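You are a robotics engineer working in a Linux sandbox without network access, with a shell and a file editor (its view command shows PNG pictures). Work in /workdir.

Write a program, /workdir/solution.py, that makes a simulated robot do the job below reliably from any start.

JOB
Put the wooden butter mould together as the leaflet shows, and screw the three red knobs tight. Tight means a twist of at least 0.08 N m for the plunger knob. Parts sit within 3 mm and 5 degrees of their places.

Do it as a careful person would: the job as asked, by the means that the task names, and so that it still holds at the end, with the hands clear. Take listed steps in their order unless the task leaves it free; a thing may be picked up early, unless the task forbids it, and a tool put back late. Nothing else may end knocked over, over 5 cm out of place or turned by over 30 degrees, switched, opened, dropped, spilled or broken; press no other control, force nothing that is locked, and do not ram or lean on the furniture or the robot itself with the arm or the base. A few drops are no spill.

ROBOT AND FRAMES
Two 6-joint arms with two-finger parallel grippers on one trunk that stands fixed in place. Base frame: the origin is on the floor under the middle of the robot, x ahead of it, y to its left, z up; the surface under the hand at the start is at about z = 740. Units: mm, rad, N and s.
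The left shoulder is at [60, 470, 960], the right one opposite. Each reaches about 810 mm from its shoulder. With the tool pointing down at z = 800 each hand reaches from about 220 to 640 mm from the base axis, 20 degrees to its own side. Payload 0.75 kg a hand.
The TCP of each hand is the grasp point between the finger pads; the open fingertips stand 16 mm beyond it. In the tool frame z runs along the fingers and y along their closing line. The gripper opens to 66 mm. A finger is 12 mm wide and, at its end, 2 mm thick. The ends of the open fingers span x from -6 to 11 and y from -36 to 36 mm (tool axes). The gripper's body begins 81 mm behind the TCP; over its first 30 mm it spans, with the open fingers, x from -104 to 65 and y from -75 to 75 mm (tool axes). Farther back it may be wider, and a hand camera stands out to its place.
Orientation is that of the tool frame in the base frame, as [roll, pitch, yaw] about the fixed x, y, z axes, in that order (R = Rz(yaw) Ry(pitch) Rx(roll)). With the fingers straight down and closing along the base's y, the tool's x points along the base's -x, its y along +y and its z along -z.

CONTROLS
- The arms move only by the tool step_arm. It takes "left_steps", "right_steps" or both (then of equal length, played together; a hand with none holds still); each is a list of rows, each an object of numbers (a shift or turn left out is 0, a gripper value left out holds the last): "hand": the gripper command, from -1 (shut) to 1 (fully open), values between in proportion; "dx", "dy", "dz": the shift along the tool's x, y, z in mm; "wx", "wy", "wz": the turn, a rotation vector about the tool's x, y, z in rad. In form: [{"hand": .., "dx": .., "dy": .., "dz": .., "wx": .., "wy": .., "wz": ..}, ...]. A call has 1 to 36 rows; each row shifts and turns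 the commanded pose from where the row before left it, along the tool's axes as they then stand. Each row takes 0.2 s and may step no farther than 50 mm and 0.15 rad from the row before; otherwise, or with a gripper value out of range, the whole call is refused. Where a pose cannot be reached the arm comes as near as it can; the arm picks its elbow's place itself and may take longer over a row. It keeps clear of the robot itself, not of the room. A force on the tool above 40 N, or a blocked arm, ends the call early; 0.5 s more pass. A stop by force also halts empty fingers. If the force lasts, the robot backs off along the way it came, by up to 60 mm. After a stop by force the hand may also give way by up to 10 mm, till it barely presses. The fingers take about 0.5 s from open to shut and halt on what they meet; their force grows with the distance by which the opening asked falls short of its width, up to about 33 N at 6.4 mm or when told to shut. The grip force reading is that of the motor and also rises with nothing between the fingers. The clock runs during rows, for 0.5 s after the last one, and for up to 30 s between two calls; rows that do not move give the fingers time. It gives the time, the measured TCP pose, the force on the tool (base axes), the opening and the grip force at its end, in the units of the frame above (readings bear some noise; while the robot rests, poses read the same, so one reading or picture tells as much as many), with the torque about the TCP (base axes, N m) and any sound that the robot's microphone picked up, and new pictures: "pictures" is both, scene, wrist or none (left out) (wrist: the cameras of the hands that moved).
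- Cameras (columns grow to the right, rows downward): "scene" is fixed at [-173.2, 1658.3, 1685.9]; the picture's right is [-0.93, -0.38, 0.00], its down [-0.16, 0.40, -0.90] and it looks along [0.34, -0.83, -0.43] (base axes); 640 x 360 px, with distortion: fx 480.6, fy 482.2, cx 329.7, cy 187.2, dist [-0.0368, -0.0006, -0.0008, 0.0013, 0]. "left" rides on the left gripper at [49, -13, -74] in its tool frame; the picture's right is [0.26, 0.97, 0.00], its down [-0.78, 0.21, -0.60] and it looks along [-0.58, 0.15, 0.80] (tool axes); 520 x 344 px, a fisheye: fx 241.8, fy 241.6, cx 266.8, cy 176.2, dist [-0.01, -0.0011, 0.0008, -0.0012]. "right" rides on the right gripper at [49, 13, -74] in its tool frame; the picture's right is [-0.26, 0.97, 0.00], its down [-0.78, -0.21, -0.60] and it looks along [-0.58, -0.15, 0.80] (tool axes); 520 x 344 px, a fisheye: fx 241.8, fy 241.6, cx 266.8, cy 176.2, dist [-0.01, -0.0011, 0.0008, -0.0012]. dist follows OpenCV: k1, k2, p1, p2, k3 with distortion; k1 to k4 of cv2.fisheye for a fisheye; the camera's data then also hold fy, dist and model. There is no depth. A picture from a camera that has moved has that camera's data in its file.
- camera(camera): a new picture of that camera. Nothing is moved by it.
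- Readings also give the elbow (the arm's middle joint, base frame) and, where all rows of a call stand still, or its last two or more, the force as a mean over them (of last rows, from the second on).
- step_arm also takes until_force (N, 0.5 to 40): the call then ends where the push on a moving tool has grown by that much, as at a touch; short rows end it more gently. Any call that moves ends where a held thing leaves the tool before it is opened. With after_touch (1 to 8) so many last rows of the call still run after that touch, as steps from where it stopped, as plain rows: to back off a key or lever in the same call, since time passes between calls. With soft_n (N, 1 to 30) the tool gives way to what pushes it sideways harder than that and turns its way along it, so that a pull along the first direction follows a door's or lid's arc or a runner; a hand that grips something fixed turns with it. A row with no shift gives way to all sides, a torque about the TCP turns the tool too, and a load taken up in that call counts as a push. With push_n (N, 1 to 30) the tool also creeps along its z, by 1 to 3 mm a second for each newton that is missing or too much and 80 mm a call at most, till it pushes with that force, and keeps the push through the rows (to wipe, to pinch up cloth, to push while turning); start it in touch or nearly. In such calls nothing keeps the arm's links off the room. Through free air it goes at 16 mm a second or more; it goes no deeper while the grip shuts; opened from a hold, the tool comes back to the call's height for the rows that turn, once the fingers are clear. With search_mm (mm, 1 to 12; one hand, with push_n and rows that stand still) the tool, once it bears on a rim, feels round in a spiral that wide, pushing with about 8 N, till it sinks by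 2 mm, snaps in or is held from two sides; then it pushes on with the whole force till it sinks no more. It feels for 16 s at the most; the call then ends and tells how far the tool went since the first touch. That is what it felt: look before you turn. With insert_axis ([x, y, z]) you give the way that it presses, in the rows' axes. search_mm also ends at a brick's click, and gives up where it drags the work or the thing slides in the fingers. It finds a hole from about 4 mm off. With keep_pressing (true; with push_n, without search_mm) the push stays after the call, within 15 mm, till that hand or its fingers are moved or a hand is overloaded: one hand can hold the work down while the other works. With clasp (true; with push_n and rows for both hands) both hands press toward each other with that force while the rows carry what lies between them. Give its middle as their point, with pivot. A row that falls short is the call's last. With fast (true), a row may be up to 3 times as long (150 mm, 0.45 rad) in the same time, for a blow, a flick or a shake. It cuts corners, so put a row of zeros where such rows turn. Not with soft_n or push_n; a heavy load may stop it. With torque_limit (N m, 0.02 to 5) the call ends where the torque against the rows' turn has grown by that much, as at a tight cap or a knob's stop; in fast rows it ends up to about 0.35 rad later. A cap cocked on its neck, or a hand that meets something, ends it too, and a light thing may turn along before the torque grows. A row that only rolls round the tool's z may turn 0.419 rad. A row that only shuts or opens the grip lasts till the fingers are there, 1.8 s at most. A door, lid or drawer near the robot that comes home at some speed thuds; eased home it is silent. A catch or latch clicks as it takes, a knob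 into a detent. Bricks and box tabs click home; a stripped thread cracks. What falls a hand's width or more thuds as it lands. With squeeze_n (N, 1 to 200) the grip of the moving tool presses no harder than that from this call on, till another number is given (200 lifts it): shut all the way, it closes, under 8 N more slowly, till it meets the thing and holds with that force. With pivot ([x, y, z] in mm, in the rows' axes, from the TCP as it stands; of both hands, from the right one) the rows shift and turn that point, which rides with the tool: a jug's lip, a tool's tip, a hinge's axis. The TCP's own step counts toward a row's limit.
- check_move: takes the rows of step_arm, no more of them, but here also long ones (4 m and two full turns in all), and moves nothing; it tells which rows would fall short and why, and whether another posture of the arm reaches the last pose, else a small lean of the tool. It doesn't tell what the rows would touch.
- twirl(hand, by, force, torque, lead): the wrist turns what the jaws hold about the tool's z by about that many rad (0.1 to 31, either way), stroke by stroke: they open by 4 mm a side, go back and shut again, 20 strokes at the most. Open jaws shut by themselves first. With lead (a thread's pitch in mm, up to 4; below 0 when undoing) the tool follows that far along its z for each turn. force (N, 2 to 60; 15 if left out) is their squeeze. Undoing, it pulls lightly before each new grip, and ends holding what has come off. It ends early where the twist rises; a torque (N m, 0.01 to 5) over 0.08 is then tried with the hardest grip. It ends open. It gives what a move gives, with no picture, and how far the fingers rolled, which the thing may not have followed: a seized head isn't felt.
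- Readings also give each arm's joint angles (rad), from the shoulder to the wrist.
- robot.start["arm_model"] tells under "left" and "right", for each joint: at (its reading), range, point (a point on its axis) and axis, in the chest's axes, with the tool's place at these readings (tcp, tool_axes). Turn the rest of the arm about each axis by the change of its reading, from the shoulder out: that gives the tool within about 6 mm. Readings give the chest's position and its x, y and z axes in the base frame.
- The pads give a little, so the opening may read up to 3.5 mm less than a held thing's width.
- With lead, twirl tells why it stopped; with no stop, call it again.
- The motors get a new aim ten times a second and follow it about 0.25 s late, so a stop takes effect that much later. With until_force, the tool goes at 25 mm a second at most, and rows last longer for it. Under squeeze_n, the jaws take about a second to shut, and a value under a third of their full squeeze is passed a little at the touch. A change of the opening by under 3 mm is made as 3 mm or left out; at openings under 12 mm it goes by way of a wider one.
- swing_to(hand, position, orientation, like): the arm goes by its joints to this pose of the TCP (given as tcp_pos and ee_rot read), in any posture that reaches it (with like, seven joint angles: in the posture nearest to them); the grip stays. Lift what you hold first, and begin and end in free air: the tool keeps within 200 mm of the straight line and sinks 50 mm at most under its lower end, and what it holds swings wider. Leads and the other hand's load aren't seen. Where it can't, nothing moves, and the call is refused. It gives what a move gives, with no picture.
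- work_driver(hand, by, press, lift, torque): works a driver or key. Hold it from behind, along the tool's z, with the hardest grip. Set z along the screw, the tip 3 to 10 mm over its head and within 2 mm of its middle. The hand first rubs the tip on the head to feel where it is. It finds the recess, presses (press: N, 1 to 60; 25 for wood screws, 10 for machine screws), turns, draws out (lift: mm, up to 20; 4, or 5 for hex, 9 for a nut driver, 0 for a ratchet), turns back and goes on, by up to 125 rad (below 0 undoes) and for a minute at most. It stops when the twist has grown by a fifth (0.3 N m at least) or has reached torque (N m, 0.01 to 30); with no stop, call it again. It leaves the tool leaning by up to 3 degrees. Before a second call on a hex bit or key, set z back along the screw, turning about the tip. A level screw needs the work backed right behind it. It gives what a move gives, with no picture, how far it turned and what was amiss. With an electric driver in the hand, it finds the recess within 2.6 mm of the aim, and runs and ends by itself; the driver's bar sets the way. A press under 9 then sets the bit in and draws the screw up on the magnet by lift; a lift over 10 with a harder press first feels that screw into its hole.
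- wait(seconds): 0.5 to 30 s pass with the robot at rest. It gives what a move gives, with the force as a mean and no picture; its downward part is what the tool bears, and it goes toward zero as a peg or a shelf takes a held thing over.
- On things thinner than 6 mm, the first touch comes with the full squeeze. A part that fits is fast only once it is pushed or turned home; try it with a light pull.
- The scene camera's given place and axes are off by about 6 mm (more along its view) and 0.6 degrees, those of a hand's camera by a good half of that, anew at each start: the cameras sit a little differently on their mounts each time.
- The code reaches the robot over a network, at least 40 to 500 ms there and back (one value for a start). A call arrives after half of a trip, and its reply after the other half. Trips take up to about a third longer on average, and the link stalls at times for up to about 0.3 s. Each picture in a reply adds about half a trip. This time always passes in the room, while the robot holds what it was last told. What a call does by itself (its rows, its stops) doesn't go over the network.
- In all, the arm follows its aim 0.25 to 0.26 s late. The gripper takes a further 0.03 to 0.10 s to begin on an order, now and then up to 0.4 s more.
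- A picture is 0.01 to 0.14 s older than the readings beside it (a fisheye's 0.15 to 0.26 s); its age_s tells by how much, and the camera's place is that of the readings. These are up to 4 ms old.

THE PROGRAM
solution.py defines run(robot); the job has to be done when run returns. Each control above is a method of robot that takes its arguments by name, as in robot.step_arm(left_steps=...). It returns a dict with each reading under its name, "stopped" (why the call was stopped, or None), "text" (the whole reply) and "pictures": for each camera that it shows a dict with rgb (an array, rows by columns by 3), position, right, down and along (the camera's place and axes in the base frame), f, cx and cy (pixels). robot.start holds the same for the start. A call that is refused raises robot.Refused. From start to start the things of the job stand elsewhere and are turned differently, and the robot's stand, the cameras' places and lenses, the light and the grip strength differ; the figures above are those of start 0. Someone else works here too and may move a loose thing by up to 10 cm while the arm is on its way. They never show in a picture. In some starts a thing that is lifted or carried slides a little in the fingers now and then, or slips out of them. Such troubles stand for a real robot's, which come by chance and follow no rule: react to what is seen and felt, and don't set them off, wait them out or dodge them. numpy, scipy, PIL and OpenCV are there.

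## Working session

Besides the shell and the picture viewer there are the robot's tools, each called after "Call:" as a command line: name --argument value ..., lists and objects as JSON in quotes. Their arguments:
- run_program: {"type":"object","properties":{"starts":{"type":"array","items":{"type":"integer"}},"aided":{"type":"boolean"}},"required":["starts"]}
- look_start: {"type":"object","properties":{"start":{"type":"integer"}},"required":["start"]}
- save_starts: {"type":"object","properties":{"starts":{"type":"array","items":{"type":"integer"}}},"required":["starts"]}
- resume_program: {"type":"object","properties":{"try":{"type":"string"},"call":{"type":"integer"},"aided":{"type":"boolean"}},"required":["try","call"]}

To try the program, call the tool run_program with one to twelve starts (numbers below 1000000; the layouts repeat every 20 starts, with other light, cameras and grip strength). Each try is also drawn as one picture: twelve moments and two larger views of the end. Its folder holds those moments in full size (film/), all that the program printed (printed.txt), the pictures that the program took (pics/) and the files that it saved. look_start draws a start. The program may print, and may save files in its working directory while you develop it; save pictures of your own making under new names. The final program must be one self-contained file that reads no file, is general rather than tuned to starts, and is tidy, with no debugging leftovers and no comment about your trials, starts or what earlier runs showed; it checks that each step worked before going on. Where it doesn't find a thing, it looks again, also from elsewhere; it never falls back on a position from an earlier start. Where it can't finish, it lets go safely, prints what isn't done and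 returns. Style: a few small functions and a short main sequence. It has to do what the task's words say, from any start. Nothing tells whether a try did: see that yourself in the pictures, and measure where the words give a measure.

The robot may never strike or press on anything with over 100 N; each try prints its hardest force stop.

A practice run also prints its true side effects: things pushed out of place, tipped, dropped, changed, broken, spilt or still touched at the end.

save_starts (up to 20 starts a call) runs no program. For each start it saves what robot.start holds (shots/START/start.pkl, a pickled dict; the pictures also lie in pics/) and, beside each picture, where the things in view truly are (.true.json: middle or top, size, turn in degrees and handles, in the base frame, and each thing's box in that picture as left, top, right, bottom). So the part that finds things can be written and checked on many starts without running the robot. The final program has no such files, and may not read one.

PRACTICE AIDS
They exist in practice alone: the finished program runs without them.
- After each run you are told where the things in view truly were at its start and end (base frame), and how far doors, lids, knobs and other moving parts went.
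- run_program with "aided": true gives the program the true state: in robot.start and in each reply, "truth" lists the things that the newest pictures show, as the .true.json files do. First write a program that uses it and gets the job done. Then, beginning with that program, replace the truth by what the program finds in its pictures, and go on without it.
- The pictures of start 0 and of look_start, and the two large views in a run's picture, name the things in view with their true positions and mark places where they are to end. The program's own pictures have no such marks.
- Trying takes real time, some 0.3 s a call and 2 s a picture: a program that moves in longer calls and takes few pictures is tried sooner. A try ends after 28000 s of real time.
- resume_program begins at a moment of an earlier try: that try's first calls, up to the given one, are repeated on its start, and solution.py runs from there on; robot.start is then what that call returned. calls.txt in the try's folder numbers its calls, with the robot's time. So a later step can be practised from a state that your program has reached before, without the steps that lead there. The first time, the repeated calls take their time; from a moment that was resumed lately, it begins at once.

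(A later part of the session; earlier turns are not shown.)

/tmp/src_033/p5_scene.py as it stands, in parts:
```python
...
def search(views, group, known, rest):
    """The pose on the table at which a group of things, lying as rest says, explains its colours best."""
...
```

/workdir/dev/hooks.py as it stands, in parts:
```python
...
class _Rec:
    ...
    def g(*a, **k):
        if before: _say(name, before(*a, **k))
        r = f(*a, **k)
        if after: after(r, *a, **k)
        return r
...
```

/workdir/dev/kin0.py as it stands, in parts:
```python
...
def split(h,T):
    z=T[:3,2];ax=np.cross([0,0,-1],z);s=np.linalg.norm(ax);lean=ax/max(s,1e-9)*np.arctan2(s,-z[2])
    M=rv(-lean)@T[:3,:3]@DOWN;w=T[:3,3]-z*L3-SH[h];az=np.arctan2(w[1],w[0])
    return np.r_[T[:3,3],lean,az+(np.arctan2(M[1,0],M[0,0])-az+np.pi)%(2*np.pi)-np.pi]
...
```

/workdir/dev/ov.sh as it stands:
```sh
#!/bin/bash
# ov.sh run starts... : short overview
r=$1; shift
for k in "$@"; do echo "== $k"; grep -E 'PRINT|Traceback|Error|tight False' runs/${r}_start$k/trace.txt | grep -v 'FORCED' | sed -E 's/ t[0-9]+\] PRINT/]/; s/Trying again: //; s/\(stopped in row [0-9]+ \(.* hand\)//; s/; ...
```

Call:
run_program --starts '[911,907,909,912,62,63,64,65,66,68,69,70]' --aided true

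```text
start 911: the program ran to its end; ended at 3509 s after 2418 calls; force stops 0; side effects: none; picture: runs/033_start911/film.png
truly, at the start (base frame, mm): mould base middle [399.0, -85.0, 751.0], turned -170.0 degrees; mould side middle [459.0, 260.0, 776.0], turned -90.0 degrees; mould side middle [501.0, 260.0, 776.0], turned -90.0 degrees; mould divider middle [484.0, -271.0, 772.0], turned -91.0 degrees; mould divider middle [528.0, -272.0, 772.0], turned -91.0 degrees; mould end middle [572.0, -273.0, 788.0], turned -91.0 degrees; mould end middle [616.0, -274.0, 788.0], turned -91.0 degrees; butter plunger middle [284.0, 70.0, 785.0], turned 1.0 degrees; butter plunger middle [612.0, 135.0, 785.0], turned -123.0 degrees; butter plunger middle [652.0, 303.0, 785.0], turned -55.0 degrees; mould yoke middle [602.0, -41.0, 746.0], turned -82.0 degrees; plunger knob middle [572.0, -408.0, 753.0], turned 166.0 degrees; plunger knob middle [369.0, -397.0, 753.0], turned -154.0 degrees; plunger knob middle [674.0, -294.0, 753.0], turned 128.0 degrees; long draining rack middle [480.0, 260.0, 750.0], turned -90.0 degrees; short draining rack middle [550.0, -272.0, 750.0], turned -91.0 degrees
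truly, at the end (base frame, mm): mould base middle [338.0, -32.0, 751.0], turned -174.0 degrees; mould side middle [342.0, -64.0, 784.0], turned -175.0 degrees; mould side middle [336.0, -1.0, 784.0], turned 6.0 degrees; mould divider middle [307.0, -35.0, 787.0], turned -85.0 degrees; mould divider middle [370.0, -29.0, 787.0], turned -85.0 degrees; mould end middle [431.0, -23.0, 803.0], turned 95.0 degrees; mould end middle [246.0, -41.0, 803.0], turned 96.0 degrees; mould yoke middle [339.0, -33.0, 832.0], turned 6.0 degrees; plunger knob middle [277.0, -38.0, 855.0], turned -10.0 degrees; plunger knob middle [401.0, -26.0, 855.0], turned -42.0 degrees; plunger knob middle [339.0, -32.0, 855.0], turned 94.0 degrees; long draining rack middle [480.0, 260.0, 750.0], turned -90.0 degrees; short draining rack middle [547.0, -272.0, 750.0], turned -91.0 degrees

start 907: the program ran to its end; ended at 3877 s after 2303 calls; force stops 0; side effects: none; picture: runs/033_start907/film.png
truly, at the start (base frame, mm): mould base middle [396.0, 61.0, 751.0], turned -91.0 degrees; mould side middle [413.0, 386.0, 776.0], turned -89.0 degrees; mould side middle [455.0, 387.0, 776.0], turned -89.0 degrees; mould divider middle [428.0, -168.0, 772.0], turned -101.0 degrees; mould divider middle [472.0, -176.0, 772.0], turned -101.0 degrees; mould end middle [515.0, -184.0, 788.0], turned -101.0 degrees; mould end middle [558.0, -192.0, 788.0], turned -101.0 degrees; butter plunger middle [733.0, 487.0, 785.0], turned 16.0 degrees; butter plunger middle [533.0, 354.0, 785.0], turned -90.0 degrees; butter plunger middle [607.0, 423.0, 785.0], turned -44.0 degrees; mould yoke middle [564.0, 178.0, 746.0], turned -79.0 degrees; plunger knob middle [663.0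, -277.0, 753.0], turned -9.0 degrees; plunger knob middle [532.0, -302.0, 753.0], turned -96.0 degrees; plunger knob middle [367.0, -211.0, 753.0], turned 3.0 degrees; short draining rack middle [493.0, -180.0, 750.0], turned -101.0 degrees; long draining rack middle [434.0, 386.0, 750.0], turned -89.0 degrees
truly, at the end (base frame, mm): mould base middle [271.0, -7.0, 751.0], turned -93.0 degrees; mould side middle [303.0, -9.0, 784.0], turned 87.0 degrees; mould side middle [240.0, -4.0, 784.0], turned -93.0 degrees; mould divider middle [273.0, 25.0, 788.0], turned 176.0 degrees; mould divider middle [269.0, -38.0, 788.0], turned 176.0 degrees; mould end middle [266.0, -99.0, 803.0], turned -3.0 degrees; mould end middle [277.0, 87.0, 803.0], turned 176.0 degrees; butter plunger middle [271.0, -6.0, 808.0], turned -7.0 degrees; butter plunger middle [275.0, 56.0, 808.0], turned -95.0 degrees; butter plunger middle [268.0, -69.0, 808.0], turned 85.0 degrees; mould yoke middle [271.0, -6.0, 832.0], turned -94.0 degrees; plunger knob middle [268.0, -69.0, 855.0], turned 2.0 degrees; plunger knob middle [275.0, 56.0, 855.0], turned -134.0 degrees; plunger knob middle [271.0, -6.0, 855.0], turned 138.0 degrees; long draining rack middle [431.0, 387.0, 750.0], turned -89.0 degrees; short draining rack middle [493.0, -180.0, 750.0], turned -101.0 degrees

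start 909: the program ran to its end; ended at 3687 s after 2480 calls; force stops 0; side effects: none; picture: runs/033_start909/film.png
truly, at the start (base frame, mm): mould base middle [509.0, 35.0, 751.0], turned -88.0 degrees; mould side middle [455.0, 352.0, 776.0], turned -67.0 degrees; mould side middle [494.0, 368.0, 776.0], turned -67.0 degrees; mould divider middle [458.0, -192.0, 772.0], turned -96.0 degrees; mould divider middle [501.0, -197.0, 772.0], turned -96.0 degrees; mould end middle [545.0, -201.0, 788.0], turned -96.0 degrees; mould end middle [589.0, -206.0, 788.0], turned -96.0 degrees; butter plunger middle [701.0, 430.0, 785.0], turned -50.0 degrees; butter plunger middle [647.0, 236.0, 785.0], turned -114.0 degrees; butter plunger middle [346.0, 48.0, 785.0], turned -9.0 degrees; mould yoke middle [638.0, 64.0, 746.0], turned -101.0 degrees; plunger knob middle [331.0, -344.0, 753.0], turned 175.0 degrees; plunger knob middle [510.0, -358.0, 753.0], turned 82.0 degrees; plunger knob middle [663.0, -151.0, 753.0], turned 87.0 degrees; short draining rack middle [523.0, -199.0, 750.0], turned -96.0 degrees; long draining rack middle [474.0, 360.0, 750.0], turned -67.0 degrees
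truly, at the end (base frame, mm): mould base middle [313.0, -31.0, 751.0], turned -90.0 degrees; mould side middle [344.0, -31.0, 784.0], turned -90.0 degrees; mould side middle [282.0, -31.0, 784.0], turned -90.0 degrees; mould divider middle [313.0, -62.0, 788.0], turned 180.0 degrees; mould divider middle [313.0, 1.0, 787.0], turned 180.0 degrees; mould end middle [313.0, 62.0, 803.0], turned 180.0 degrees; mould end middle [313.0, -124.0, 803.0], turned 0.0 degrees; butter plunger middle [313.0, -31.0, 808.0], turned -93.0 degrees; butter plunger middle [313.0, 32.0, 808.0], turned -180.0 degrees; mould yoke middle [312.0, -30.0, 832.0], turned 90.0 degrees; plunger knob middle [313.0, 32.0, 855.0], turned 149.0 degrees; plunger knob middle [313.0, -31.0, 855.0], turned -122.0 degrees; plunger knob middle [313.0, -93.0, 855.0], turned -53.0 degrees; long draining rack middle [472.0, 359.0, 750.0], turned -67.0 degrees; short draining rack middle [522.0, -199.0, 750.0], turned -96.0 degrees

start 912: the program ran to its end; ended at 744 s after 416 calls; force stops 0; side effects: none; picture: runs/033_start912/film.png
truly, at the start (base frame, mm): mould base middle [514.0, 85.0, 751.0], turned -91.0 degrees; mould side middle [349.0, 298.0, 776.0], turned -95.0 degrees; mould side middle [390.0, 295.0, 776.0], turned -95.0 degrees; mould divider middle [472.0, -183.0, 772.0], turned -89.0 degrees; mould divider middle [516.0, -182.0, 772.0], turned -89.0 degrees; mould end middle [560.0, -181.0, 788.0], turned -89.0 degrees; mould end middle [604.0, -180.0, 788.0], turned -89.0 degrees; butter plunger middle [756.0, 421.0, 785.0], turned 6.0 degrees; butter plunger middle [641.0, 323.0, 785.0], turned 23.0 degrees; butter plunger middle [356.0,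 72.0, 785.0], turned 39.0 degrees; mould yoke middle [655.0, 97.0, 746.0], turned -77.0 degrees; plunger knob middle [311.0, -274.0, 753.0], turned -69.0 degrees; plunger knob middle [569.0, -332.0, 753.0], turned -125.0 degrees; plunger knob middle [287.0, -85.0, 753.0], turned -111.0 degrees; short draining rack middle [538.0, -181.0, 750.0], turned -89.0 degrees; long draining rack middle [369.0, 297.0, 750.0], turned -95.0 degrees
truly, at the end (base frame, mm): mould base middle [514.0, 85.0, 751.0], turned -91.0 degrees; mould side middle [349.0, 298.0, 776.0], turned -95.0 degrees; mould side middle [390.0, 295.0, 776.0], turned -95.0 degrees; mould divider middle [472.0, -183.0, 772.0], turned -89.0 degrees; mould divider middle [516.0, -182.0, 772.0], turned -89.0 degrees; mould end middle [560.0, -181.0, 788.0], turned -89.0 degrees; mould end middle [604.0, -180.0, 788.0], turned -89.0 degrees; butter plunger middle [756.0, 421.0, 785.0], turned 6.0 degrees; butter plunger middle [641.0, 323.0, 785.0], turned 23.0 degrees; butter plunger middle [436.0, 345.0, 756.0], turned -68.0 degrees; mould yoke middle [655.0, 97.0, 746.0], turned -77.0 degrees; plunger knob middle [311.0, -274.0, 753.0], turned -69.0 degrees; plunger knob middle [569.0, -332.0, 753.0], turned -125.0 degrees; long draining rack middle [369.0, 297.0, 750.0], turned -95.0 degrees

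start 62: the program ran to its end; ended at 1632 s after 1300 calls; force stops 0; side effects: none; picture: runs/033_start62/film.png
truly, at the start (base frame, mm): mould base middle [509.0, 20.0, 751.0], turned 179.0 degrees; mould side middle [481.0, 299.0, 776.0], turned -84.0 degrees; mould side middle [522.0, 303.0, 776.0], turned -84.0 degrees; mould divider middle [364.0, -269.0, 772.0], turned -104.0 degrees; mould divider middle [406.0, -280.0, 772.0], turned -104.0 degrees; mould end middle [449.0, -291.0, 788.0], turned -104.0 degrees; mould end middle [492.0, -302.0, 788.0], turned -104.0 degrees; butter plunger middle [697.0, 281.0, 785.0], turned -21.0 degrees; butter plunger middle [300.0, 218.0, 785.0], turned -53.0 degrees; butter plunger middle [412.0, -137.0, 785.0], turned -68.0 degrees; mould yoke middle [684.0, -328.0, 746.0], turned 86.0 degrees; plunger knob middle [295.0, -361.0, 753.0], turned 101.0 degrees; plunger knob middle [647.0, -142.0, 753.0], turned -31.0 degrees; plunger knob middle [575.0, -386.0, 753.0], turned 171.0 degrees; short draining rack middle [428.0, -285.0, 750.0], turned -104.0 degrees; long draining rack middle [501.0, 301.0, 750.0], turned -84.0 degrees
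truly, at the end (base frame, mm): mould base middle [343.0, -17.0, 751.0], turned 178.0 degrees; mould side middle [341.0, -48.0, 784.0], turned -2.0 degrees; mould side middle [343.0, 14.0, 784.0], turned -2.0 degrees; mould divider middle [311.0, -16.0, 788.0], turned -92.0 degrees; mould divider middle [373.0, -18.0, 787.0], turned -92.0 degrees; mould end middle [250.0, -14.0, 803.0], turned -92.0 degrees; mould end middle [436.0, -20.0, 803.0], turned -92.0 degrees; butter plunger middle [342.0, -17.0, 808.0], turned -95.0 degrees; butter plunger middle [280.0, -14.0, 808.0], turned -2.0 degrees; butter plunger middle [404.0, -18.0, 808.0], turned -92.0 degrees; mould yoke middle [342.0, -17.0, 832.0], turned -2.0 degrees; plunger knob middle [280.0, -14.0, 855.0], turned 154.0 degrees; plunger knob middle [342.0, -17.0, 855.0], turned -9.0 degrees; plunger knob middle [404.0, -18.0, 855.0], turned -143.0 degrees; short draining rack middle [427.0, -285.0, 750.0], turned -104.0 degrees; long draining rack middle [500.0, 301.0, 750.0], turned -83.0 degrees

start 63: the program ran to its end; ended at 2255 s after 1645 calls; force stops 0; side effects: none; picture: runs/033_start63/film.png
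truly, at the start (base frame, mm): mould base middle [465.0, 175.0, 751.0], turned 29.0 degrees; mould side middle [481.0, 504.0, 776.0], turned -90.0 degrees; mould side middle [523.0, 504.0, 776.0], turned -90.0 degrees; mould divider middle [477.0, -98.0, 772.0], turned -76.0 degrees; mould divider middle [520.0, -87.0, 772.0], turned -76.0 degrees; mould end middle [562.0, -77.0, 788.0], turned -76.0 degrees; mould end middle [605.0, -66.0, 788.0], turned -76.0 degrees; butter plunger middle [751.0, 548.0, 785.0], turned 29.0 degrees; butter plunger middle [631.0, 593.0, 785.0], turned -83.0 degrees; butter plunger middle [286.0, 385.0, 785.0], turned 136.0 degrees; mould yoke middle [670.0, 292.0, 746.0], turned -87.0 degrees; plunger knob middle [466.0, -262.0, 753.0], turned -127.0 degrees; plunger knob middle [621.0, -265.0, 753.0], turned -59.0 degrees; plunger knob middle [698.0, 120.0, 753.0], turned 101.0 degrees; short draining rack middle [541.0, -82.0, 750.0], turned -76.0 degrees; long draining rack middle [502.0, 504.0, 750.0], turned -90.0 degrees
truly, at the end (base frame, mm): mould base middle [307.0, -44.0, 751.0], turned 70.0 degrees; mould side middle [277.0, -33.0, 784.0], turned 70.0 degrees; mould side middle [336.0, -54.0, 784.0], turned -110.0 degrees; mould divider middle [317.0, -14.0, 787.0], turned 160.0 degrees; mould divider middle [296.0, -73.0, 787.0], turned 160.0 degrees; mould end middle [338.0, 44.0, 803.0], turned -20.0 degrees; mould end middle [275.0, -131.0, 803.0], turned -20.0 degrees; butter plunger middle [307.0, -43.0, 808.0], turned -21.0 degrees; butter plunger middle [286.0, -102.0, 808.0], turned 160.0 degrees; butter plunger middle [327.0, 15.0, 808.0], turned 71.0 degrees; mould yoke middle [306.0, -43.0, 832.0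], turned -110.0 degrees; plunger knob middle [327.0, 15.0, 855.0], turned -100.0 degrees; plunger knob middle [286.0, -102.0, 855.0], turned -32.0 degrees; plunger knob middle [307.0, -43.0, 855.0], turned 16.0 degrees; long draining rack middle [501.0, 504.0, 750.0], turned -90.0 degrees

start 64: the program ran to its end; ended at 1689 s after 1312 calls; force stops 0; side effects: none; picture: runs/033_start64/film.png
truly, at the start (base frame, mm): mould base middle [404.0, 17.0, 751.0], turned -15.0 degrees; mould side middle [450.0, 398.0, 776.0], turned -90.0 degrees; mould side middle [492.0, 398.0, 776.0], turned -90.0 degrees; mould divider middle [329.0, -217.0, 772.0], turned -86.0 degrees; mould divider middle [373.0, -214.0, 772.0], turned -86.0 degrees; mould end middle [417.0, -211.0, 788.0], turned -86.0 degrees; mould end middle [461.0, -208.0, 788.0], turned -86.0 degrees; butter plunger middle [595.0, 565.0, 785.0], turned -72.0 degrees; butter plunger middle [645.0, -24.0, 785.0], turned -17.0 degrees; butter plunger middle [760.0, 430.0, 785.0], turned 135.0 degrees; mould yoke middle [480.0, 205.0, 746.0], turned 10.0 degrees; plunger knob middle [552.0, -355.0, 753.0], turned -15.0 degrees; plunger knob middle [656.0, -321.0, 753.0], turned 113.0 degrees; plunger knob middle [565.0, -162.0, 753.0], turned 39.0 degrees; short draining rack middle [395.0, -213.0, 750.0], turned -86.0 degrees
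truly, at the end (base frame, mm): mould base middle [350.0, -19.0, 751.0], turned -16.0 degrees; mould side middle [341.0, -49.0, 784.0], turned -16.0 degrees; mould side middle [359.0, 11.0, 784.0], turned -16.0 degrees; mould divider middle [320.0, -10.0, 788.0], turned -107.0 degrees; mould divider middle [380.0, -27.0, 788.0], turned -106.0 degrees; mould end middle [261.0, 6.0, 803.0], turned -106.0 degrees; mould end middle [440.0, -44.0, 803.0], turned -106.0 degrees; butter plunger middle [291.0, -2.0, 808.0], turned -107.0 degrees; butter plunger middle [350.0, -19.0, 808.0], turned 71.0 degrees; butter plunger middle [411.0, -35.0, 808.0], turned 74.0 degrees; mould yoke middle [350.0, -19.0, 832.0], turned -16.0 degrees; plunger knob middle [291.0, -2.0, 855.0], turned 72.0 degrees; plunger knob middle [350.0, -19.0, 855.0], turned 146.0 degrees; plunger knob middle [411.0, -35.0, 855.0], turned 64.0 degrees; long draining rack middle [470.0, 398.0, 750.0], turned -90.0 degrees; short draining rack middle [395.0, -212.0, 750.0], turned -86.0 degrees

start 65: the program ran to its end; ended at 1689 s after 1241 calls; force stops 0; side effects: none; picture: runs/033_start65/film.png
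truly, at the start (base frame, mm): mould base middle [446.0, 96.0, 751.0], turned 170.0 degrees; mould side middle [544.0, 376.0, 776.0], turned -91.0 degrees; mould side middle [586.0, 375.0, 776.0], turned -91.0 degrees; mould divider middle [435.0, -189.0, 772.0], turned -66.0 degrees; mould divider middle [475.0, -171.0, 772.0], turned -66.0 degrees; mould end middle [515.0, -153.0, 788.0], turned -66.0 degrees; mould end middle [555.0, -135.0, 788.0], turned -66.0 degrees; butter plunger middle [708.0, 459.0, 785.0], turned -14.0 degrees; butter plunger middle [351.0, 325.0, 785.0], turned 66.0 degrees; butter plunger middle [441.0, 241.0, 785.0], turned 79.0 degrees; mould yoke middle [655.0, -109.0, 746.0], turned -84.0 degrees; plunger knob middle [519.0, -332.0, 753.0], turned 67.0 degrees; plunger knob middle [582.0, -378.0, 753.0], turned 177.0 degrees; plunger knob middle [450.0, -293.0, 753.0], turned 106.0 degrees; short draining rack middle [495.0, -162.0, 750.0], turned -66.0 degrees; long draining rack middle [565.0, 375.0, 750.0], turned -91.0 degrees
truly, at the end (base frame, mm): mould base middle [349.0, -35.0, 751.0], turned -167.0 degrees; mould side middle [356.0, -65.0, 784.0], turned 13.0 degrees; mould side middle [342.0, -4.0, 784.0], turned 13.0 degrees; mould divider middle [318.0, -42.0, 788.0], turned -77.0 degrees; mould divider middle [380.0, -27.0, 788.0], turned -77.0 degrees; mould end middle [259.0, -56.0, 803.0], turned -77.0 degrees; mould end middle [440.0, -13.0, 803.0], turned -77.0 degrees; butter plunger middle [349.0, -35.0, 808.0], turned -80.0 degrees; butter plunger middle [289.0, -49.0, 808.0], turned 103.0 degrees; butter plunger middle [410.0, -20.0, 808.0], turned 103.0 degrees; mould yoke middle [349.0, -34.0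, 832.0], turned 13.0 degrees; plunger knob middle [410.0, -20.0, 855.0], turned 128.0 degrees; plunger knob middle [349.0, -35.0, 855.0], turned -143.0 degrees; plunger knob middle [289.0, -49.0, 855.0], turned 63.0 degrees; long draining rack middle [566.0, 375.0, 750.0], turned -91.0 degrees

start 66: the program ran to its end; ended at 1526 s after 1159 calls; force stops 0; side effects: none; picture: runs/033_start66/film.png
truly, at the start (base frame, mm): mould base middle [464.0, -67.0, 751.0], turned 8.0 degrees; mould side middle [392.0, 277.0, 776.0], turned -88.0 degrees; mould side middle [434.0, 279.0, 776.0], turned -88.0 degrees; mould divider middle [315.0, -267.0, 772.0], turned -78.0 degrees; mould divider middle [358.0, -258.0, 772.0], turned -78.0 degrees; mould end middle [402.0, -249.0, 788.0], turned -78.0 degrees; mould end middle [445.0, -240.0, 788.0], turned -78.0 degrees; butter plunger middle [611.0, 184.0, 785.0], turned 123.0 degrees; butter plunger middle [598.0, 496.0, 785.0], turned -150.0 degrees; butter plunger middle [507.0, 120.0, 785.0], turned -130.0 degrees; mould yoke middle [654.0, -75.0, 746.0], turned 91.0 degrees; plunger knob middle [394.0, -475.0, 753.0], turned 177.0 degrees; plunger knob middle [573.0, -255.0, 753.0], turned -59.0 degrees; plunger knob middle [618.0, -387.0, 753.0], turned 56.0 degrees; short draining rack middle [380.0, -253.0, 750.0], turned -78.0 degrees; long draining rack middle [413.0, 278.0, 750.0], turned -88.0 degrees
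truly, at the end (base frame, mm): mould base middle [339.0, -31.0, 751.0], turned 7.0 degrees; mould side middle [343.0, -62.0, 784.0], turned -173.0 degrees; mould side middle [336.0, 0.0, 784.0], turned 7.0 degrees; mould divider middle [308.0, -35.0, 788.0], turned -84.0 degrees; mould divider middle [371.0, -27.0, 788.0], turned -83.0 degrees; mould end middle [247.0, -43.0, 803.0], turned -83.0 degrees; mould end middle [432.0, -20.0, 803.0], turned -83.0 degrees; butter plunger middle [339.0, -31.0, 808.0], turned 94.0 degrees; butter plunger middle [278.0, -38.0, 808.0], turned -174.0 degrees; butter plunger middle [402.0, -23.0, 808.0], turned -84.0 degrees; mould yoke middle [340.0, -30.0, 832.0], turned 7.0 degrees; plunger knob middle [278.0, -38.0, 855.0], turned -167.0 degrees; plunger knob middle [402.0, -23.0, 855.0], turned -14.0 degrees; plunger knob middle [339.0, -31.0, 855.0], turned 94.0 degrees; long draining rack middle [413.0, 278.0, 750.0], turned -88.0 degrees; short draining rack middle [380.0, -253.0, 750.0], turned -78.0 degrees

start 68: the program ran to its end; ended at 1709 s after 1274 calls; force stops 0; side effects: none; picture: runs/033_start68/film.png
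truly, at the start (base frame, mm): mould base middle [406.0, 96.0, 751.0], turned 88.0 degrees; mould side middle [442.0, 445.0, 776.0], turned -87.0 degrees; mould side middle [484.0, 447.0, 776.0], turned -87.0 degrees; mould divider middle [479.0, -181.0, 772.0], turned -100.0 degrees; mould divider middle [523.0, -189.0, 772.0], turned -100.0 degrees; mould end middle [566.0, -196.0, 788.0], turned -100.0 degrees; mould end middle [610.0, -204.0, 788.0], turned -100.0 degrees; butter plunger middle [697.0, 384.0, 785.0], turned -13.0 degrees; butter plunger middle [280.0, 176.0, 785.0], turned -8.0 degrees; butter plunger middle [625.0, 272.0, 785.0], turned 68.0 degrees; mould yoke middle [521.0, 53.0, 746.0], turned -89.0 degrees; plunger knob middle [392.0, -112.0, 753.0], turned -27.0 degrees; plunger knob middle [553.0, -406.0, 753.0], turned -151.0 degrees; plunger knob middle [605.0, 10.0, 753.0], turned -40.0 degrees; short draining rack middle [544.0, -192.0, 750.0], turned -100.0 degrees
truly, at the end (base frame, mm): mould base middle [276.0, -20.0, 751.0], turned 87.0 degrees; mould side middle [245.0, -19.0, 784.0], turned -93.0 degrees; mould side middle [307.0, -22.0, 784.0], turned -93.0 degrees; mould divider middle [278.0, 11.0, 788.0], turned 177.0 degrees; mould divider middle [275.0, -52.0, 788.0], turned 177.0 degrees; mould end middle [281.0, 73.0, 803.0], turned -3.0 degrees; mould end middle [272.0, -113.0, 803.0], turned -3.0 degrees; butter plunger middle [276.0, -21.0, 808.0], turned -95.0 degrees; butter plunger middle [280.0, 42.0, 808.0], turned -2.0 degrees; butter plunger middle [274.0, -82.0, 808.0], turned -3.0 degrees; mould yoke middle [277.0, -21.0, 832.0], turned -93.0 degrees; plunger knob middle [280.0, 42.0, 855.0], turned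 11.0 degrees; plunger knob middle [274.0, -82.0, 855.0], turned -87.0 degrees; plunger knob middle [276.0, -21.0, 855.0], turned -36.0 degrees; long draining rack middle [463.0, 446.0, 750.0], turned -87.0 degrees

start 69: the program ran to its end; ended at 2313 s after 1605 calls; force stops 0; side effects: none; picture: runs/033_start69/film.png
truly, at the start (base frame, mm): mould base middle [509.0, 35.0, 751.0], turned -88.0 degrees; mould side middle [455.0, 352.0, 776.0], turned -67.0 degrees; mould side middle [493.0, 369.0, 776.0], turned -67.0 degrees; mould divider middle [458.0, -192.0, 772.0], turned -96.0 degrees; mould divider middle [501.0, -197.0, 772.0], turned -96.0 degrees; mould end middle [545.0, -201.0, 788.0], turned -96.0 degrees; mould end middle [589.0, -206.0, 788.0], turned -96.0 degrees; butter plunger middle [701.0, 430.0, 785.0], turned -50.0 degrees; butter plunger middle [647.0, 236.0, 785.0], turned -114.0 degrees; butter plunger middle [346.0, 48.0, 785.0], turned -9.0 degrees; mould yoke middle [638.0, 64.0, 746.0], turned -101.0 degrees; plunger knob middle [331.0, -344.0, 753.0], turned 175.0 degrees; plunger knob middle [510.0, -358.0, 753.0], turned 82.0 degrees; plunger knob middle [663.0, -151.0, 753.0], turned 87.0 degrees; short draining rack middle [523.0, -199.0, 750.0], turned -96.0 degrees
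truly, at the end (base frame, mm): mould base middle [301.0, -21.0, 751.0], turned -88.0 degrees; mould side middle [332.0, -19.0, 784.0], turned -88.0 degrees; mould side middle [269.0, -21.0, 784.0], turned -88.0 degrees; mould divider middle [302.0, -51.0, 788.0], turned -178.0 degrees; mould divider middle [300.0, 12.0, 788.0], turned -178.0 degrees; mould end middle [304.0, -113.0, 803.0], turned -178.0 degrees; mould end middle [298.0, 74.0, 803.0], turned 2.0 degrees; butter plunger middle [301.0, -20.0, 808.0], turned -91.0 degrees; butter plunger middle [299.0, 43.0, 808.0], turned -179.0 degrees; mould yoke middle [301.0, -19.0, 832.0], turned -88.0 degrees; plunger knob middle [304.0, -81.0, 855.0], turned -154.0 degrees; plunger knob middle [299.0, 43.0, 855.0], turned 144.0 degrees; plunger knob middle [301.0, -20.0, 855.0], turned 107.0 degrees; long draining rack middle [474.0, 360.0, 750.0], turned -67.0 degrees; short draining rack middle [521.0, -199.0, 750.0], turned -96.0 degrees

start 70: the program ran to its end; ended at 1516 s after 1186 calls; force stops 0; side effects: none; picture: runs/033_start70/film.png
truly, at the start (base frame, mm): mould base middle [445.0, -33.0, 751.0], turned 94.0 degrees; mould side middle [501.0, 282.0, 776.0], turned -94.0 degrees; mould side middle [543.0, 278.0, 776.0], turned -94.0 degrees; mould divider middle [462.0, -322.0, 772.0], turned -102.0 degrees; mould divider middle [505.0, -331.0, 772.0], turned -102.0 degrees; mould end middle [548.0, -340.0, 788.0], turned -102.0 degrees; mould end middle [591.0, -349.0, 788.0], turned -102.0 degrees; butter plunger middle [685.0, 105.0, 785.0], turned -72.0 degrees; butter plunger middle [377.0, 200.0, 785.0], turned -142.0 degrees; butter plunger middle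 [731.0, 375.0, 785.0], turned -111.0 degrees; mould yoke middle [596.0, -88.0, 746.0], turned 70.0 degrees; plunger knob middle [420.0, -500.0, 753.0], turned -85.0 degrees; plunger knob middle [395.0, -288.0, 753.0], turned 96.0 degrees; plunger knob middle [734.0, -384.0, 753.0], turned 88.0 degrees; short draining rack middle [527.0, -336.0, 750.0], turned -102.0 degrees; long draining rack middle [522.0, 280.0, 750.0], turned -94.0 degrees
truly, at the end (base frame, mm): mould base middle [324.0, -33.0, 751.0], turned 93.0 degrees; mould side middle [356.0, -32.0, 784.0], turned -87.0 degrees; mould side middle [293.0, -34.0, 784.0], turned -87.0 degrees; mould divider middle [326.0, -64.0, 788.0], turned -177.0 degrees; mould divider middle [322.0, -2.0, 788.0], turned -178.0 degrees; mould end middle [330.0, -126.0, 803.0], turned -177.0 degrees; mould end middle [319.0, 60.0, 803.0], turned -177.0 degrees; butter plunger middle [324.0, -33.0, 808.0], turned 180.0 degrees; butter plunger middle [321.0, 29.0, 808.0], turned -178.0 degrees; mould yoke middle [325.0, -33.0, 832.0], turned 93.0 degrees; plunger knob middle [328.0, -95.0, 855.0], turned -34.0 degrees; plunger knob middle [321.0, 29.0, 855.0], turned 173.0 degrees; short draining rack middle [526.0, -336.0, 750.0], turned -102.0 degrees; long draining rack middle [521.0, 280.0, 750.0], turned -94.0 degrees
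```

```bash
cd /workdir; dev/ov.sh 033 911 907 909 912 62 63 64 65 66 68 69 70 2>&1 | cut -c1-520 | head -120;  grep -v "^\[[0-9]* t[0-9]*\]       *[ml] " runs/033_start912/trace.txt | grep -v "  look" | cut -c1-190 | head -40
```

```text
== 911
[1780] the knob lies the other way round. [2414] The mould is together and its knobs are tight. 
== 907
[2299] The mould is together and its knobs are tight. 
== 909
[2201] the knob lies the other way round. [2476] The mould is together and its knobs are tight. 
== 912
[412] Stopped, as the knob cannot be found.  
== 62
[1116] the knob sits askew in the fingers. [1296] The mould is together and its knobs are tight. 
== 63
[904] the knob sits askew in the fingers. [996] the knob sits askew in the fingers. [1054] the knob is not where it was. [1641] The mould is together and its knobs are tight. 
== 64
[329] the right arm stopped : the held thing left the tool [896] the knob sits askew in the fingers. [1308] The mould is together and its knobs are tight. 
== 65
[477] the right arm stopped : the held thing left the tool [1237] The mould is together and its knobs are tight. 
== 66
[1155] The mould is together and its knobs are tight. 
== 68
[1270] The mould is together and its knobs are tight. 
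== 69
[98] the plunger is not where it was. [564] the right arm stopped : the held thing left the tool [948] the left arm stopped : the held thing left the tool [1601] The mould is together and its knobs are tight. 
== 70
[563] the plunger is not where it was. [1182] The mould is together and its knobs are tight. 
[0 t0] /workdir/runs/033_start912
[88 t124] map [('base', [514.0, 90.0]), ('long rack', [366.0, 300.0]), ('short rack', [540.0, -177.0]), ('yoke', [655.0, 104.0]), ('plunger', [638.0, 330.0]), ('plunger', [355.0, 75.0]), ('p
[88 t124] take ('plunger', 'left', array([355.46,  74.77, 740.  ]), 'tilt', 0, 'goal', array([500., 330., 740.]))
[108 t176]   eased 0.2 in 10 Fz 2.5 [-0.46  0.66  0.21  0.4  -0.03 -0.33]
[109 t178]   took 14.3 [-0.79 -0.    0.2  -0.   -0.35  0.  ]
[113 t185] PRINT Trying again: FORCED DROP -100.
[113 t185] release plunger
[116 t189] locate plunger
[135 t218] identify plunger
[135 t218]   identified 55.537595168118386
[135 t218]   located plunger [ 448.92  310.95  767.09   25.79 -130.36 -100.38]
[135 t218] take ('knob', 'right', array([288.64, -83.19, 740.  ]), 'tilt', 0, 'goal', array([ 410., -300.,  740.]))
[156 t256]   eased 0.5 in 11 Fz 1.9 [-0.22  0.35  0.46  0.27 -0.17  0.16]
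[157 t258]   took 29.0 [ 0.16 -0.    0.46 -0.    0.32 -0.  ]
[160 t263]    TEXT step_arm None ['heard: thud']
[161 t264] PRINT Trying again: FORCED DROP -100.
[161 t264] release knob
[164 t268] locate knob
[182 t295] identify knob
[182 t295]   identified 0
[288 t458] identify knob
[288 t458]   identified 0
[306 t516] identify knob
[306 t516]   identified 0
[412 t705] identify knob
[412 t705]   identified 0
[412 t705] PRINT Stopped, as the knob cannot be found. Not done: draw the base near, fit the next side, fit the next side, fit the next divider, fit the next divider, fit the next end, fit t
[416 t744] END
[416 t744] cpu 184.771038826
```

```bash
cd /workdir; grep -v "^\[[0-9]* t[0-9]*\]       *l " runs/033_start63/trace.txt | awk -F'[][ ]' '$2>835 && $2<1130' | grep -v "  look\| m side\| m end\| m divider\| m plunger\| m base\| m yoke\|m knob False" | cut -c1-170 | head -70
```

```text
[838 t1105] advance yoke
[838 t1105]   sits yoke True [  0.32   0.09  -0.06  -0.24   0.11 179.88] [-0.56 -0.08 -0.06 -0.12  0.11 -0.14]
[838 t1105] advance knob
[838 t1105] take ('knob', 'right', array([ 466.05, -259.34,  740.  ]), 'tilt', 0, 'goal', array([325.88,  14.72, 842.  ]))
[848 t1122]      m knob True [0.66 0.64 0.98 1.33 0.33] [ 0.55  0.36  0.   -0.    0.    3.8 ]
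[860 t1133]   eased -0.5 in 12 Fz 2.4 [-0.13  0.11 -0.54  0.12 -0.29  0.22]
[861 t1134]   took 30.7 [-0.11  0.   -0.54  0.    0.31  0.  ]
[867 t1142]      m knob True [0.67 0.57 0.97 2.68 0.15] [ 0.84 -0.16 -0.43 -0.12  2.17  0.05]
[867 t1142]      m knob True [0.66 0.55 0.97 0.77 0.15] [ 1.02  0.11 -2.38 -0.62  2.72  0.2 ]
[867 t1142]      m knob True [0.66 0.56 0.97 6.81 0.15] [  0.95  -0.02 -10.27  -0.39   2.65   0.13]
[867 t1142]      m knob True [ 0.66  0.56  0.97 23.23  0.15] [  0.91  -0.27 -19.28   0.11   2.55   0.15]
[878 t1152]   BLOCKED 9.8 in 11 Fz 10.2 [ 2.24  0.21  9.76 -1.08  0.87 -0.13]
[886 t1163]      m knob True [0.65 0.57 0.97 0.58 0.15] [ 0.71  0.02 -0.59 -0.07  2.59  0.03]
[886 t1163]      m knob True [0.64 0.56 0.97 0.57 0.15] [ 0.96  0.01 -2.78  0.01  2.9   0.03]
[886 t1163]      m knob True [0.64 0.56 0.97 6.67 0.15] [  0.72   0.24 -10.49  -0.44   2.75   0.49]
[886 t1163]      m knob True [ 0.65  0.58  0.97 22.07  0.15] [  0.69   0.46 -19.2   -0.81   3.04   0.3 ]
[896 t1172]   BLOCKED 9.4 in 10 Fz 9.4 [ 0.93  1.43  9.38 -1.26  0.97 -0.1 ]
[904 t1182]      m knob True [0.7  0.69 0.97 1.72 0.15] [ 0.85 -0.11 -0.69  0.07  5.57 -0.06]
[904 t1182]      m knob True [0.7  0.67 0.97 0.85 0.15] [ 0.67 -0.13 -2.58 -0.07  5.33 -0.43]
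[904 t1182]      m knob True [0.7  0.66 0.97 6.87 0.15] [  0.62  -0.1  -10.48  -0.09   5.39  -0.62]
[904 t1182]      m knob True [ 0.7   0.67  0.97 22.39  0.15] [  0.58  -0.19 -19.36   0.08   5.45  -0.6 ]
[904 t1182] PRINT Trying again: the knob sits askew in the fingers.
[910 t1191]      m knob True [0.68 0.69 0.97 1.44 0.15] [-0.15  0.22  0.   -0.34 -0.32  0.21]
[910 t1191]      m knob True [0.69 0.62 0.97 1.18 0.15] [-0.24  0.55 -1.95 -0.9  -0.48  0.7 ]
[910 t1191]      m knob True [0.7  0.65 0.97 6.88 0.15] [-0.32  0.59 -9.8  -0.93 -0.43  0.89]
[910 t1191]      m knob True [ 0.69  0.65  0.97 22.85  0.15] [ -0.33   0.68 -18.73  -1.19  -0.39   0.36]
[916 t1197]   eased 2.1 in 6 Fz 6.2 [-0.32  0.56  2.14 -0.33  1.4  -0.04]
[916 t1197] release knob
[920 t1203]      m knob True [0.7  0.69 0.98 1.23 0.33] [ 1.35  0.96  0.    0.    0.   -0.01]
[920 t1203] locate knob
[938 t1230] identify knob
[938 t1230]      m knob True [0.7  0.69 0.98 0.03 0.15] [-0.2  -1.14  0.    0.    0.   -0.86]
[938 t1230]      m knob True [0.71 0.75 0.91 0.47 0.15] [-0.04  0.31  0.   -0.    0.    2.17]
[938 t1230]      m knob True [0.71 0.77 0.98 0.63 0.15] [-0.16 -0.2  -0.    0.    0.   -0.98]
[938 t1230]      m knob True [0.64 0.55 0.98 0.09 0.15] [-2.18 -1.49  0.   -0.   -0.    8.81]
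[938 t1230]      m knob True [0.61 0.58 0.94 2.47 0.15] [ 0.45  0.93  0.    0.    0.   -1.77]
[938 t1230]      m knob True [0.57 0.55 0.99 0.02 0.15] [ 0.76  0.64 -0.    0.    0.   -3.21]
[938 t1230]      m knob True [0.57 0.6  0.92 1.38 0.15] [-0.4   0.39 -0.   -0.   -0.   -3.  ]
[938 t1230]      m knob True [0.59 0.64 0.99 2.5  0.15] [-0.2  -0.44  0.   -0.   -0.   -1.62]
[938 t1230]      m knob True [0.55 0.41 0.88 0.92 0.15] [-4.14 -6.38  0.   -0.   -0.   33.32]
[938 t1230]      m knob True [0.56 0.46 0.97 0.15 0.15] [ 2.48 -1.01  0.    0.    0.    5.86]
[938 t1230]      m knob True [0.67 0.64 0.98 0.12 0.15] [ 0.24 -0.69 -0.62  0.62  0.53 -0.66]
[938 t1230]      m knob True [0.53 0.47 0.93 0.85 0.15] [ 0.1   0.8   1.36 -0.66  0.44 -0.18]
[938 t1230]      m knob True [0.55 0.37 0.98 0.33 0.15] [ 0.09 -0.04 -0.17 -0.19  0.02 -0.61]
[938 t1230]      m knob True [0.56 0.42 0.99 0.33 0.15] [ 1.28  0.24 -0.93  0.93  1.35  0.09]
[938 t1230]      m knob True [0.58 0.53 0.99 2.08 0.15] [-0.88 -0.97  2.25  2.1   0.79 -0.2 ]
[938 t1230]      m knob True [0.6  0.59 0.93 1.   0.15] [ 0.13  0.15  0.09  0.66  0.24 -0.21]
[938 t1230]      m knob True [0.54 0.3  0.95 2.18 0.15] [-1.82  1.97 -4.78 -1.06  1.7   0.85]
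[938 t1230]      m knob True [0.52 0.42 0.96 3.44 0.15] [ 0.87 -1.84  3.08  0.42 -1.19  0.99]
[938 t1230]      m knob True [0.57 0.51 0.98 1.29 0.15] [ 0.42  0.16  0.33  1.22 -0.54  0.37]
[938 t1230]      m knob True [0.62 0.47 0.98 0.26 0.15] [-0.65 -0.1  -1.77  0.06  0.7   0.02]
[938 t1230]      m knob True [0.6  0.35 0.98 0.71 0.15] [ 0.56  0.38  0.58 -0.31 -0.93 -0.02]
[938 t1230]      m knob True [0.63 0.66 0.96 0.79 0.15] [ 0.01  0.42  0.    0.63  0.38 -0.36]
[938 t1230]      m knob True [0.73 0.72 0.98 0.52 0.15] [-1.25 -1.09 -2.18 -0.31  0.77 -0.  ]
[938 t1230]      m knob True [0.71 0.71 0.98 1.05 0.15] [ 0.31  1.01  1.65  0.47 -0.34  0.04]
[938 t1230]      m knob True [0.71 0.74 0.92 1.17 0.15] [-0.05  0.44  0.19  0.47  0.37 -0.01]
[938 t1230]      m knob True [0.53 0.3  0.98 0.57 0.15] [-1.24  0.15 -2.37  1.12 -0.59 -0.49]
[938 t1230]      m knob True [0.58 0.52 0.98 2.17 0.15] [ 0.36  1.1   2.    0.97 -0.08 -1.24]
[938 t1230]      m knob True [0.5  0.51 0.98 0.52 0.15] [ 0.17 -0.19 -0.16  0.28  0.07  0.17]
[938 t1230]      m knob True [0.73 0.72 0.93 0.76 0.15] [-0.93  1.46 -2.7   1.29  0.26 -0.01]
[938 t1230]      m knob True [0.7  0.72 0.98 1.4  0.15] [ 0.71 -0.67  1.87  1.23  0.12 -0.05]
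[938 t1230]      m knob True [0.72 0.76 0.98 1.08 0.15] [-0.22 -0.44  0.53 -0.42  0.21 -0.24]
[938 t1230]      m knob True [0.59 0.51 0.98 0.71 0.15] [ 0.07  0.55 -1.79  2.18 -0.29  1.94]
[938 t1230]      m knob True [0.67 0.68 0.98 0.33 0.15] [-0.66 -0.15  0.4   0.13  0.89 -0.41]
[938 t1230]      m knob True [0.57 0.51 0.91 1.04 0.15] [ 0.02  0.26  0.2  -0.24 -0.32 -0.26]
[938 t1230]      m knob True [0.68 0.66 0.98 0.95 0.15] [ 0.1   0.58 -1.82  2.88  1.78  0.  ]
[938 t1230]      m knob True [0.68 0.67 0.93 0.93 0.15] [-0.51  0.47  0.41  0.71  0.46 -0.15]
[938 t1230]      m knob True [0.7  0.73 0.98 1.34 0.15] [-0.55 -0.35  0.42 -0.08  1.44 -0.22]
[938 t1230]      m knob True [0.52 0.31 0.98 0.64 0.15] [-0.91 -0.79 -2.91  0.08  0.29 -0.21]
[938 t1230]      m knob True [0.54 0.49 0.97 3.36 0.15] [ 0.31  1.15  1.67  0.31 -1.91 -0.49]
```

```bash
cd /workdir; cat > dev/k9.py <<'E'
import re,sys,glob,numpy as np
np.set_printoptions(precision=1,suppress=True,linewidth=200)
def vec(l,i=-1): return np.array(re.findall(r'\[([-\d. e+]+)\]',l)[i].split(),float)
rows=[]
for f in sorted(sum([glob.glob(f'runs/{r}_start*/trace.txt') for r in sys.argv[1:]],[])):
    L=open(f).read().split('\n');knob=False;steps=[]
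    for i,l in enumerate(L):
        if "] take (" in l:
            knob="'knob'" in l and re.search(r'84\d\.[ \d]*\]\)\)$',l);att=0;took=False;pitch=0
            if knob: g=np.array(re.findall(r'array\(\[(.*?)\]',l)[-1].split(','),float)
        if not knob: continue
        if '  took' in l: took=True;steps=[]
        if '       l ' in l: steps.append(np.r_[vec(l,0),float(l.split('Fz ')[1].split()[0])])
        if 'PRINT' in l or 'release' in l: knob=False
        if took and '  look' in l:
            m=[x for x in L[i+1:i+3] if 'm knob True' in x]
            if m: pitch+=vec(m[-1])[4]
        if took and ('BLOCKED' in l or 'eased' in l):
            nxt=next(x for x in L[i+1:] if 'release' in x or '  look' in x or 'PRINT' in x)
            rows.append((f.split('/')[1],att,'release' in nxt,np.hypot(g[0]-60,g[1]+470),pitch,np.array(steps)));att+=1;steps=[]
import pickle;pickle.dump(rows,open('dev/k9.pkl','wb'))
for a in range(6): r=[x[2] for x in rows if x[1]==a];print('attempt',a,sum(r),len(r))
for lo,hi in (0,470),(470,510),(510,545),(545,700): r=[x[2] for x in rows if lo<=x[3]<hi and x[1]==0];print('span',lo,sum(r),len(r))
for x in rows:
    if x[1]==0 and not x[2]: print(x[0],round(x[3]),round(x[4],1),x[5][-3,[0,1,2,6]],x[5][-2,[0,1,2,6]],x[5][-1])
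print()
for x in rows[::9]:
    if x[2]: print(x[0],round(x[3]),round(x[4],1),x[5][-3,[0,1,2,6]],x[5][-2,[0,1,2,6]],x[5][-1])
E
python3 dev/k9.py 031 032 033
```

```text
attempt 0 67 105
attempt 1 20 37
attempt 2 6 11
attempt 3 3 4
attempt 4 0 1
attempt 5 0 1
span 0 10 17
span 470 19 28
span 510 14 25
span 545 24 35
031_start42 564 -0.6 [-0.9 -0.1 11.6 -1.3] [ 0.1  0.1 11.1  2.6] [ 0.9  1.9 11.1  0.3  0.1  0.5  8.8]
031_start44 521 2.4 [ 0.2 -0.9  9.6  3.3] [ 0.5 -0.3  9.6  3.1] [ 0.9  0.4  9.6 -0.5  1.1 -0.1  6.5]
031_start44 534 -0.2 [-0.5 -0.8  8.8  2.1] [-0.6 -1.   8.2  2.3] [-0.6 -1.   7.2  0.3  0.3  0.6  6.1]
031_start45 473 2.3 [-1.4 -1.3 10.7  0.5] [ 0.3 -2.2 10.7  1.8] [ 0.3  0.  10.7 -0.9  1.1  0.2  9.4]
031_start45 516 2.2 [ 0.1 -0.5 10.7  2.6] [ 0.3 -0.1 10.7  3.2] [-0.3  0.8 10.1 -1.3  0.7 -0.4  8. ]
031_start46 525 2.0 [-1.3  1.4 12.1  3.4] [ 1.9 -0.3 11.   0.9] [ 2.   0.1 10.2 -1.6  0.6 -0.2  7.8]
031_start48 507 3.1 [ 0.1  0.3 12.7  2.5] [-1.9 -2.3 11.6  2.5] [-1.9 -2.3  9.9  0.9  1.3  0.4 11.5]
031_start49 451 1.0 [-1.9 -0.3 10.6  2.1] [-0.5 -1.5  9.3  3. ] [-0.6 -1.7  8.4 -1.1  1.1  0.1  7.4]
031_start51 557 2.5 [-0.6 -0.4  9.3  0.4] [1.  0.2 7.9 2.7] [ 0.1 -0.6  4.6 -1.2  1.5  0.  12.6]
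031_start51 518 2.7 [-0.9 -1.  11.2  0.4] [ 0.3  3.7 11.2  2.1] [ 0.4  3.5 10.7 -0.2  1.8  0.1  8.7]
031_start52 448 2.2 [-0.5  0.3 10.3  2.5] [-0.   1.1  9.4  3.5] [ 0.6  2.2  9.4 -0.8 -0.1  0.4  8.6]
032_start24 552 2.5 [-0.5  0.7 14.7  2.7] [-2.5  1.3 11.7  0.4] [ 2.9 -0.5  9.9 -2.2  1.2 -0.4  9.6]
032_start51 517 -0.2 [-0.4  0.3 11.6  3. ] [-0.   0.9  9.5  3.2] [-0.1  0.7  8.4  0.2 -0.1  0.1  9. ]
032_start53 453 2.4 [-0.3 -0.3 12.1  2.1] [ 0.4  3.  11.2  4.2] [ 0.5  1.9  9.4 -1.2  0.3 -0.3 11.1]
032_start53 562 2.4 [1.3 0.3 8.9 0.9] [1.8 1.7 8.9 2.9] [ 1.7  1.5  8.6 -0.5 -0.1  0.2 10.2]
  File "/workdir/dev/k9.py", line 25, in <module>
    if x[1]==0 and not x[2]: print(x[0],round(x[3]),round(x[4],1),x[5][-3,[0,1,2,6]],x[5][-2,[0,1,2,6]],x[5][-1])
                                                                  ~~~~^^^^^^^^^^^^^^
IndexError: index -3 is out of bounds for axis 0 with size 2
```

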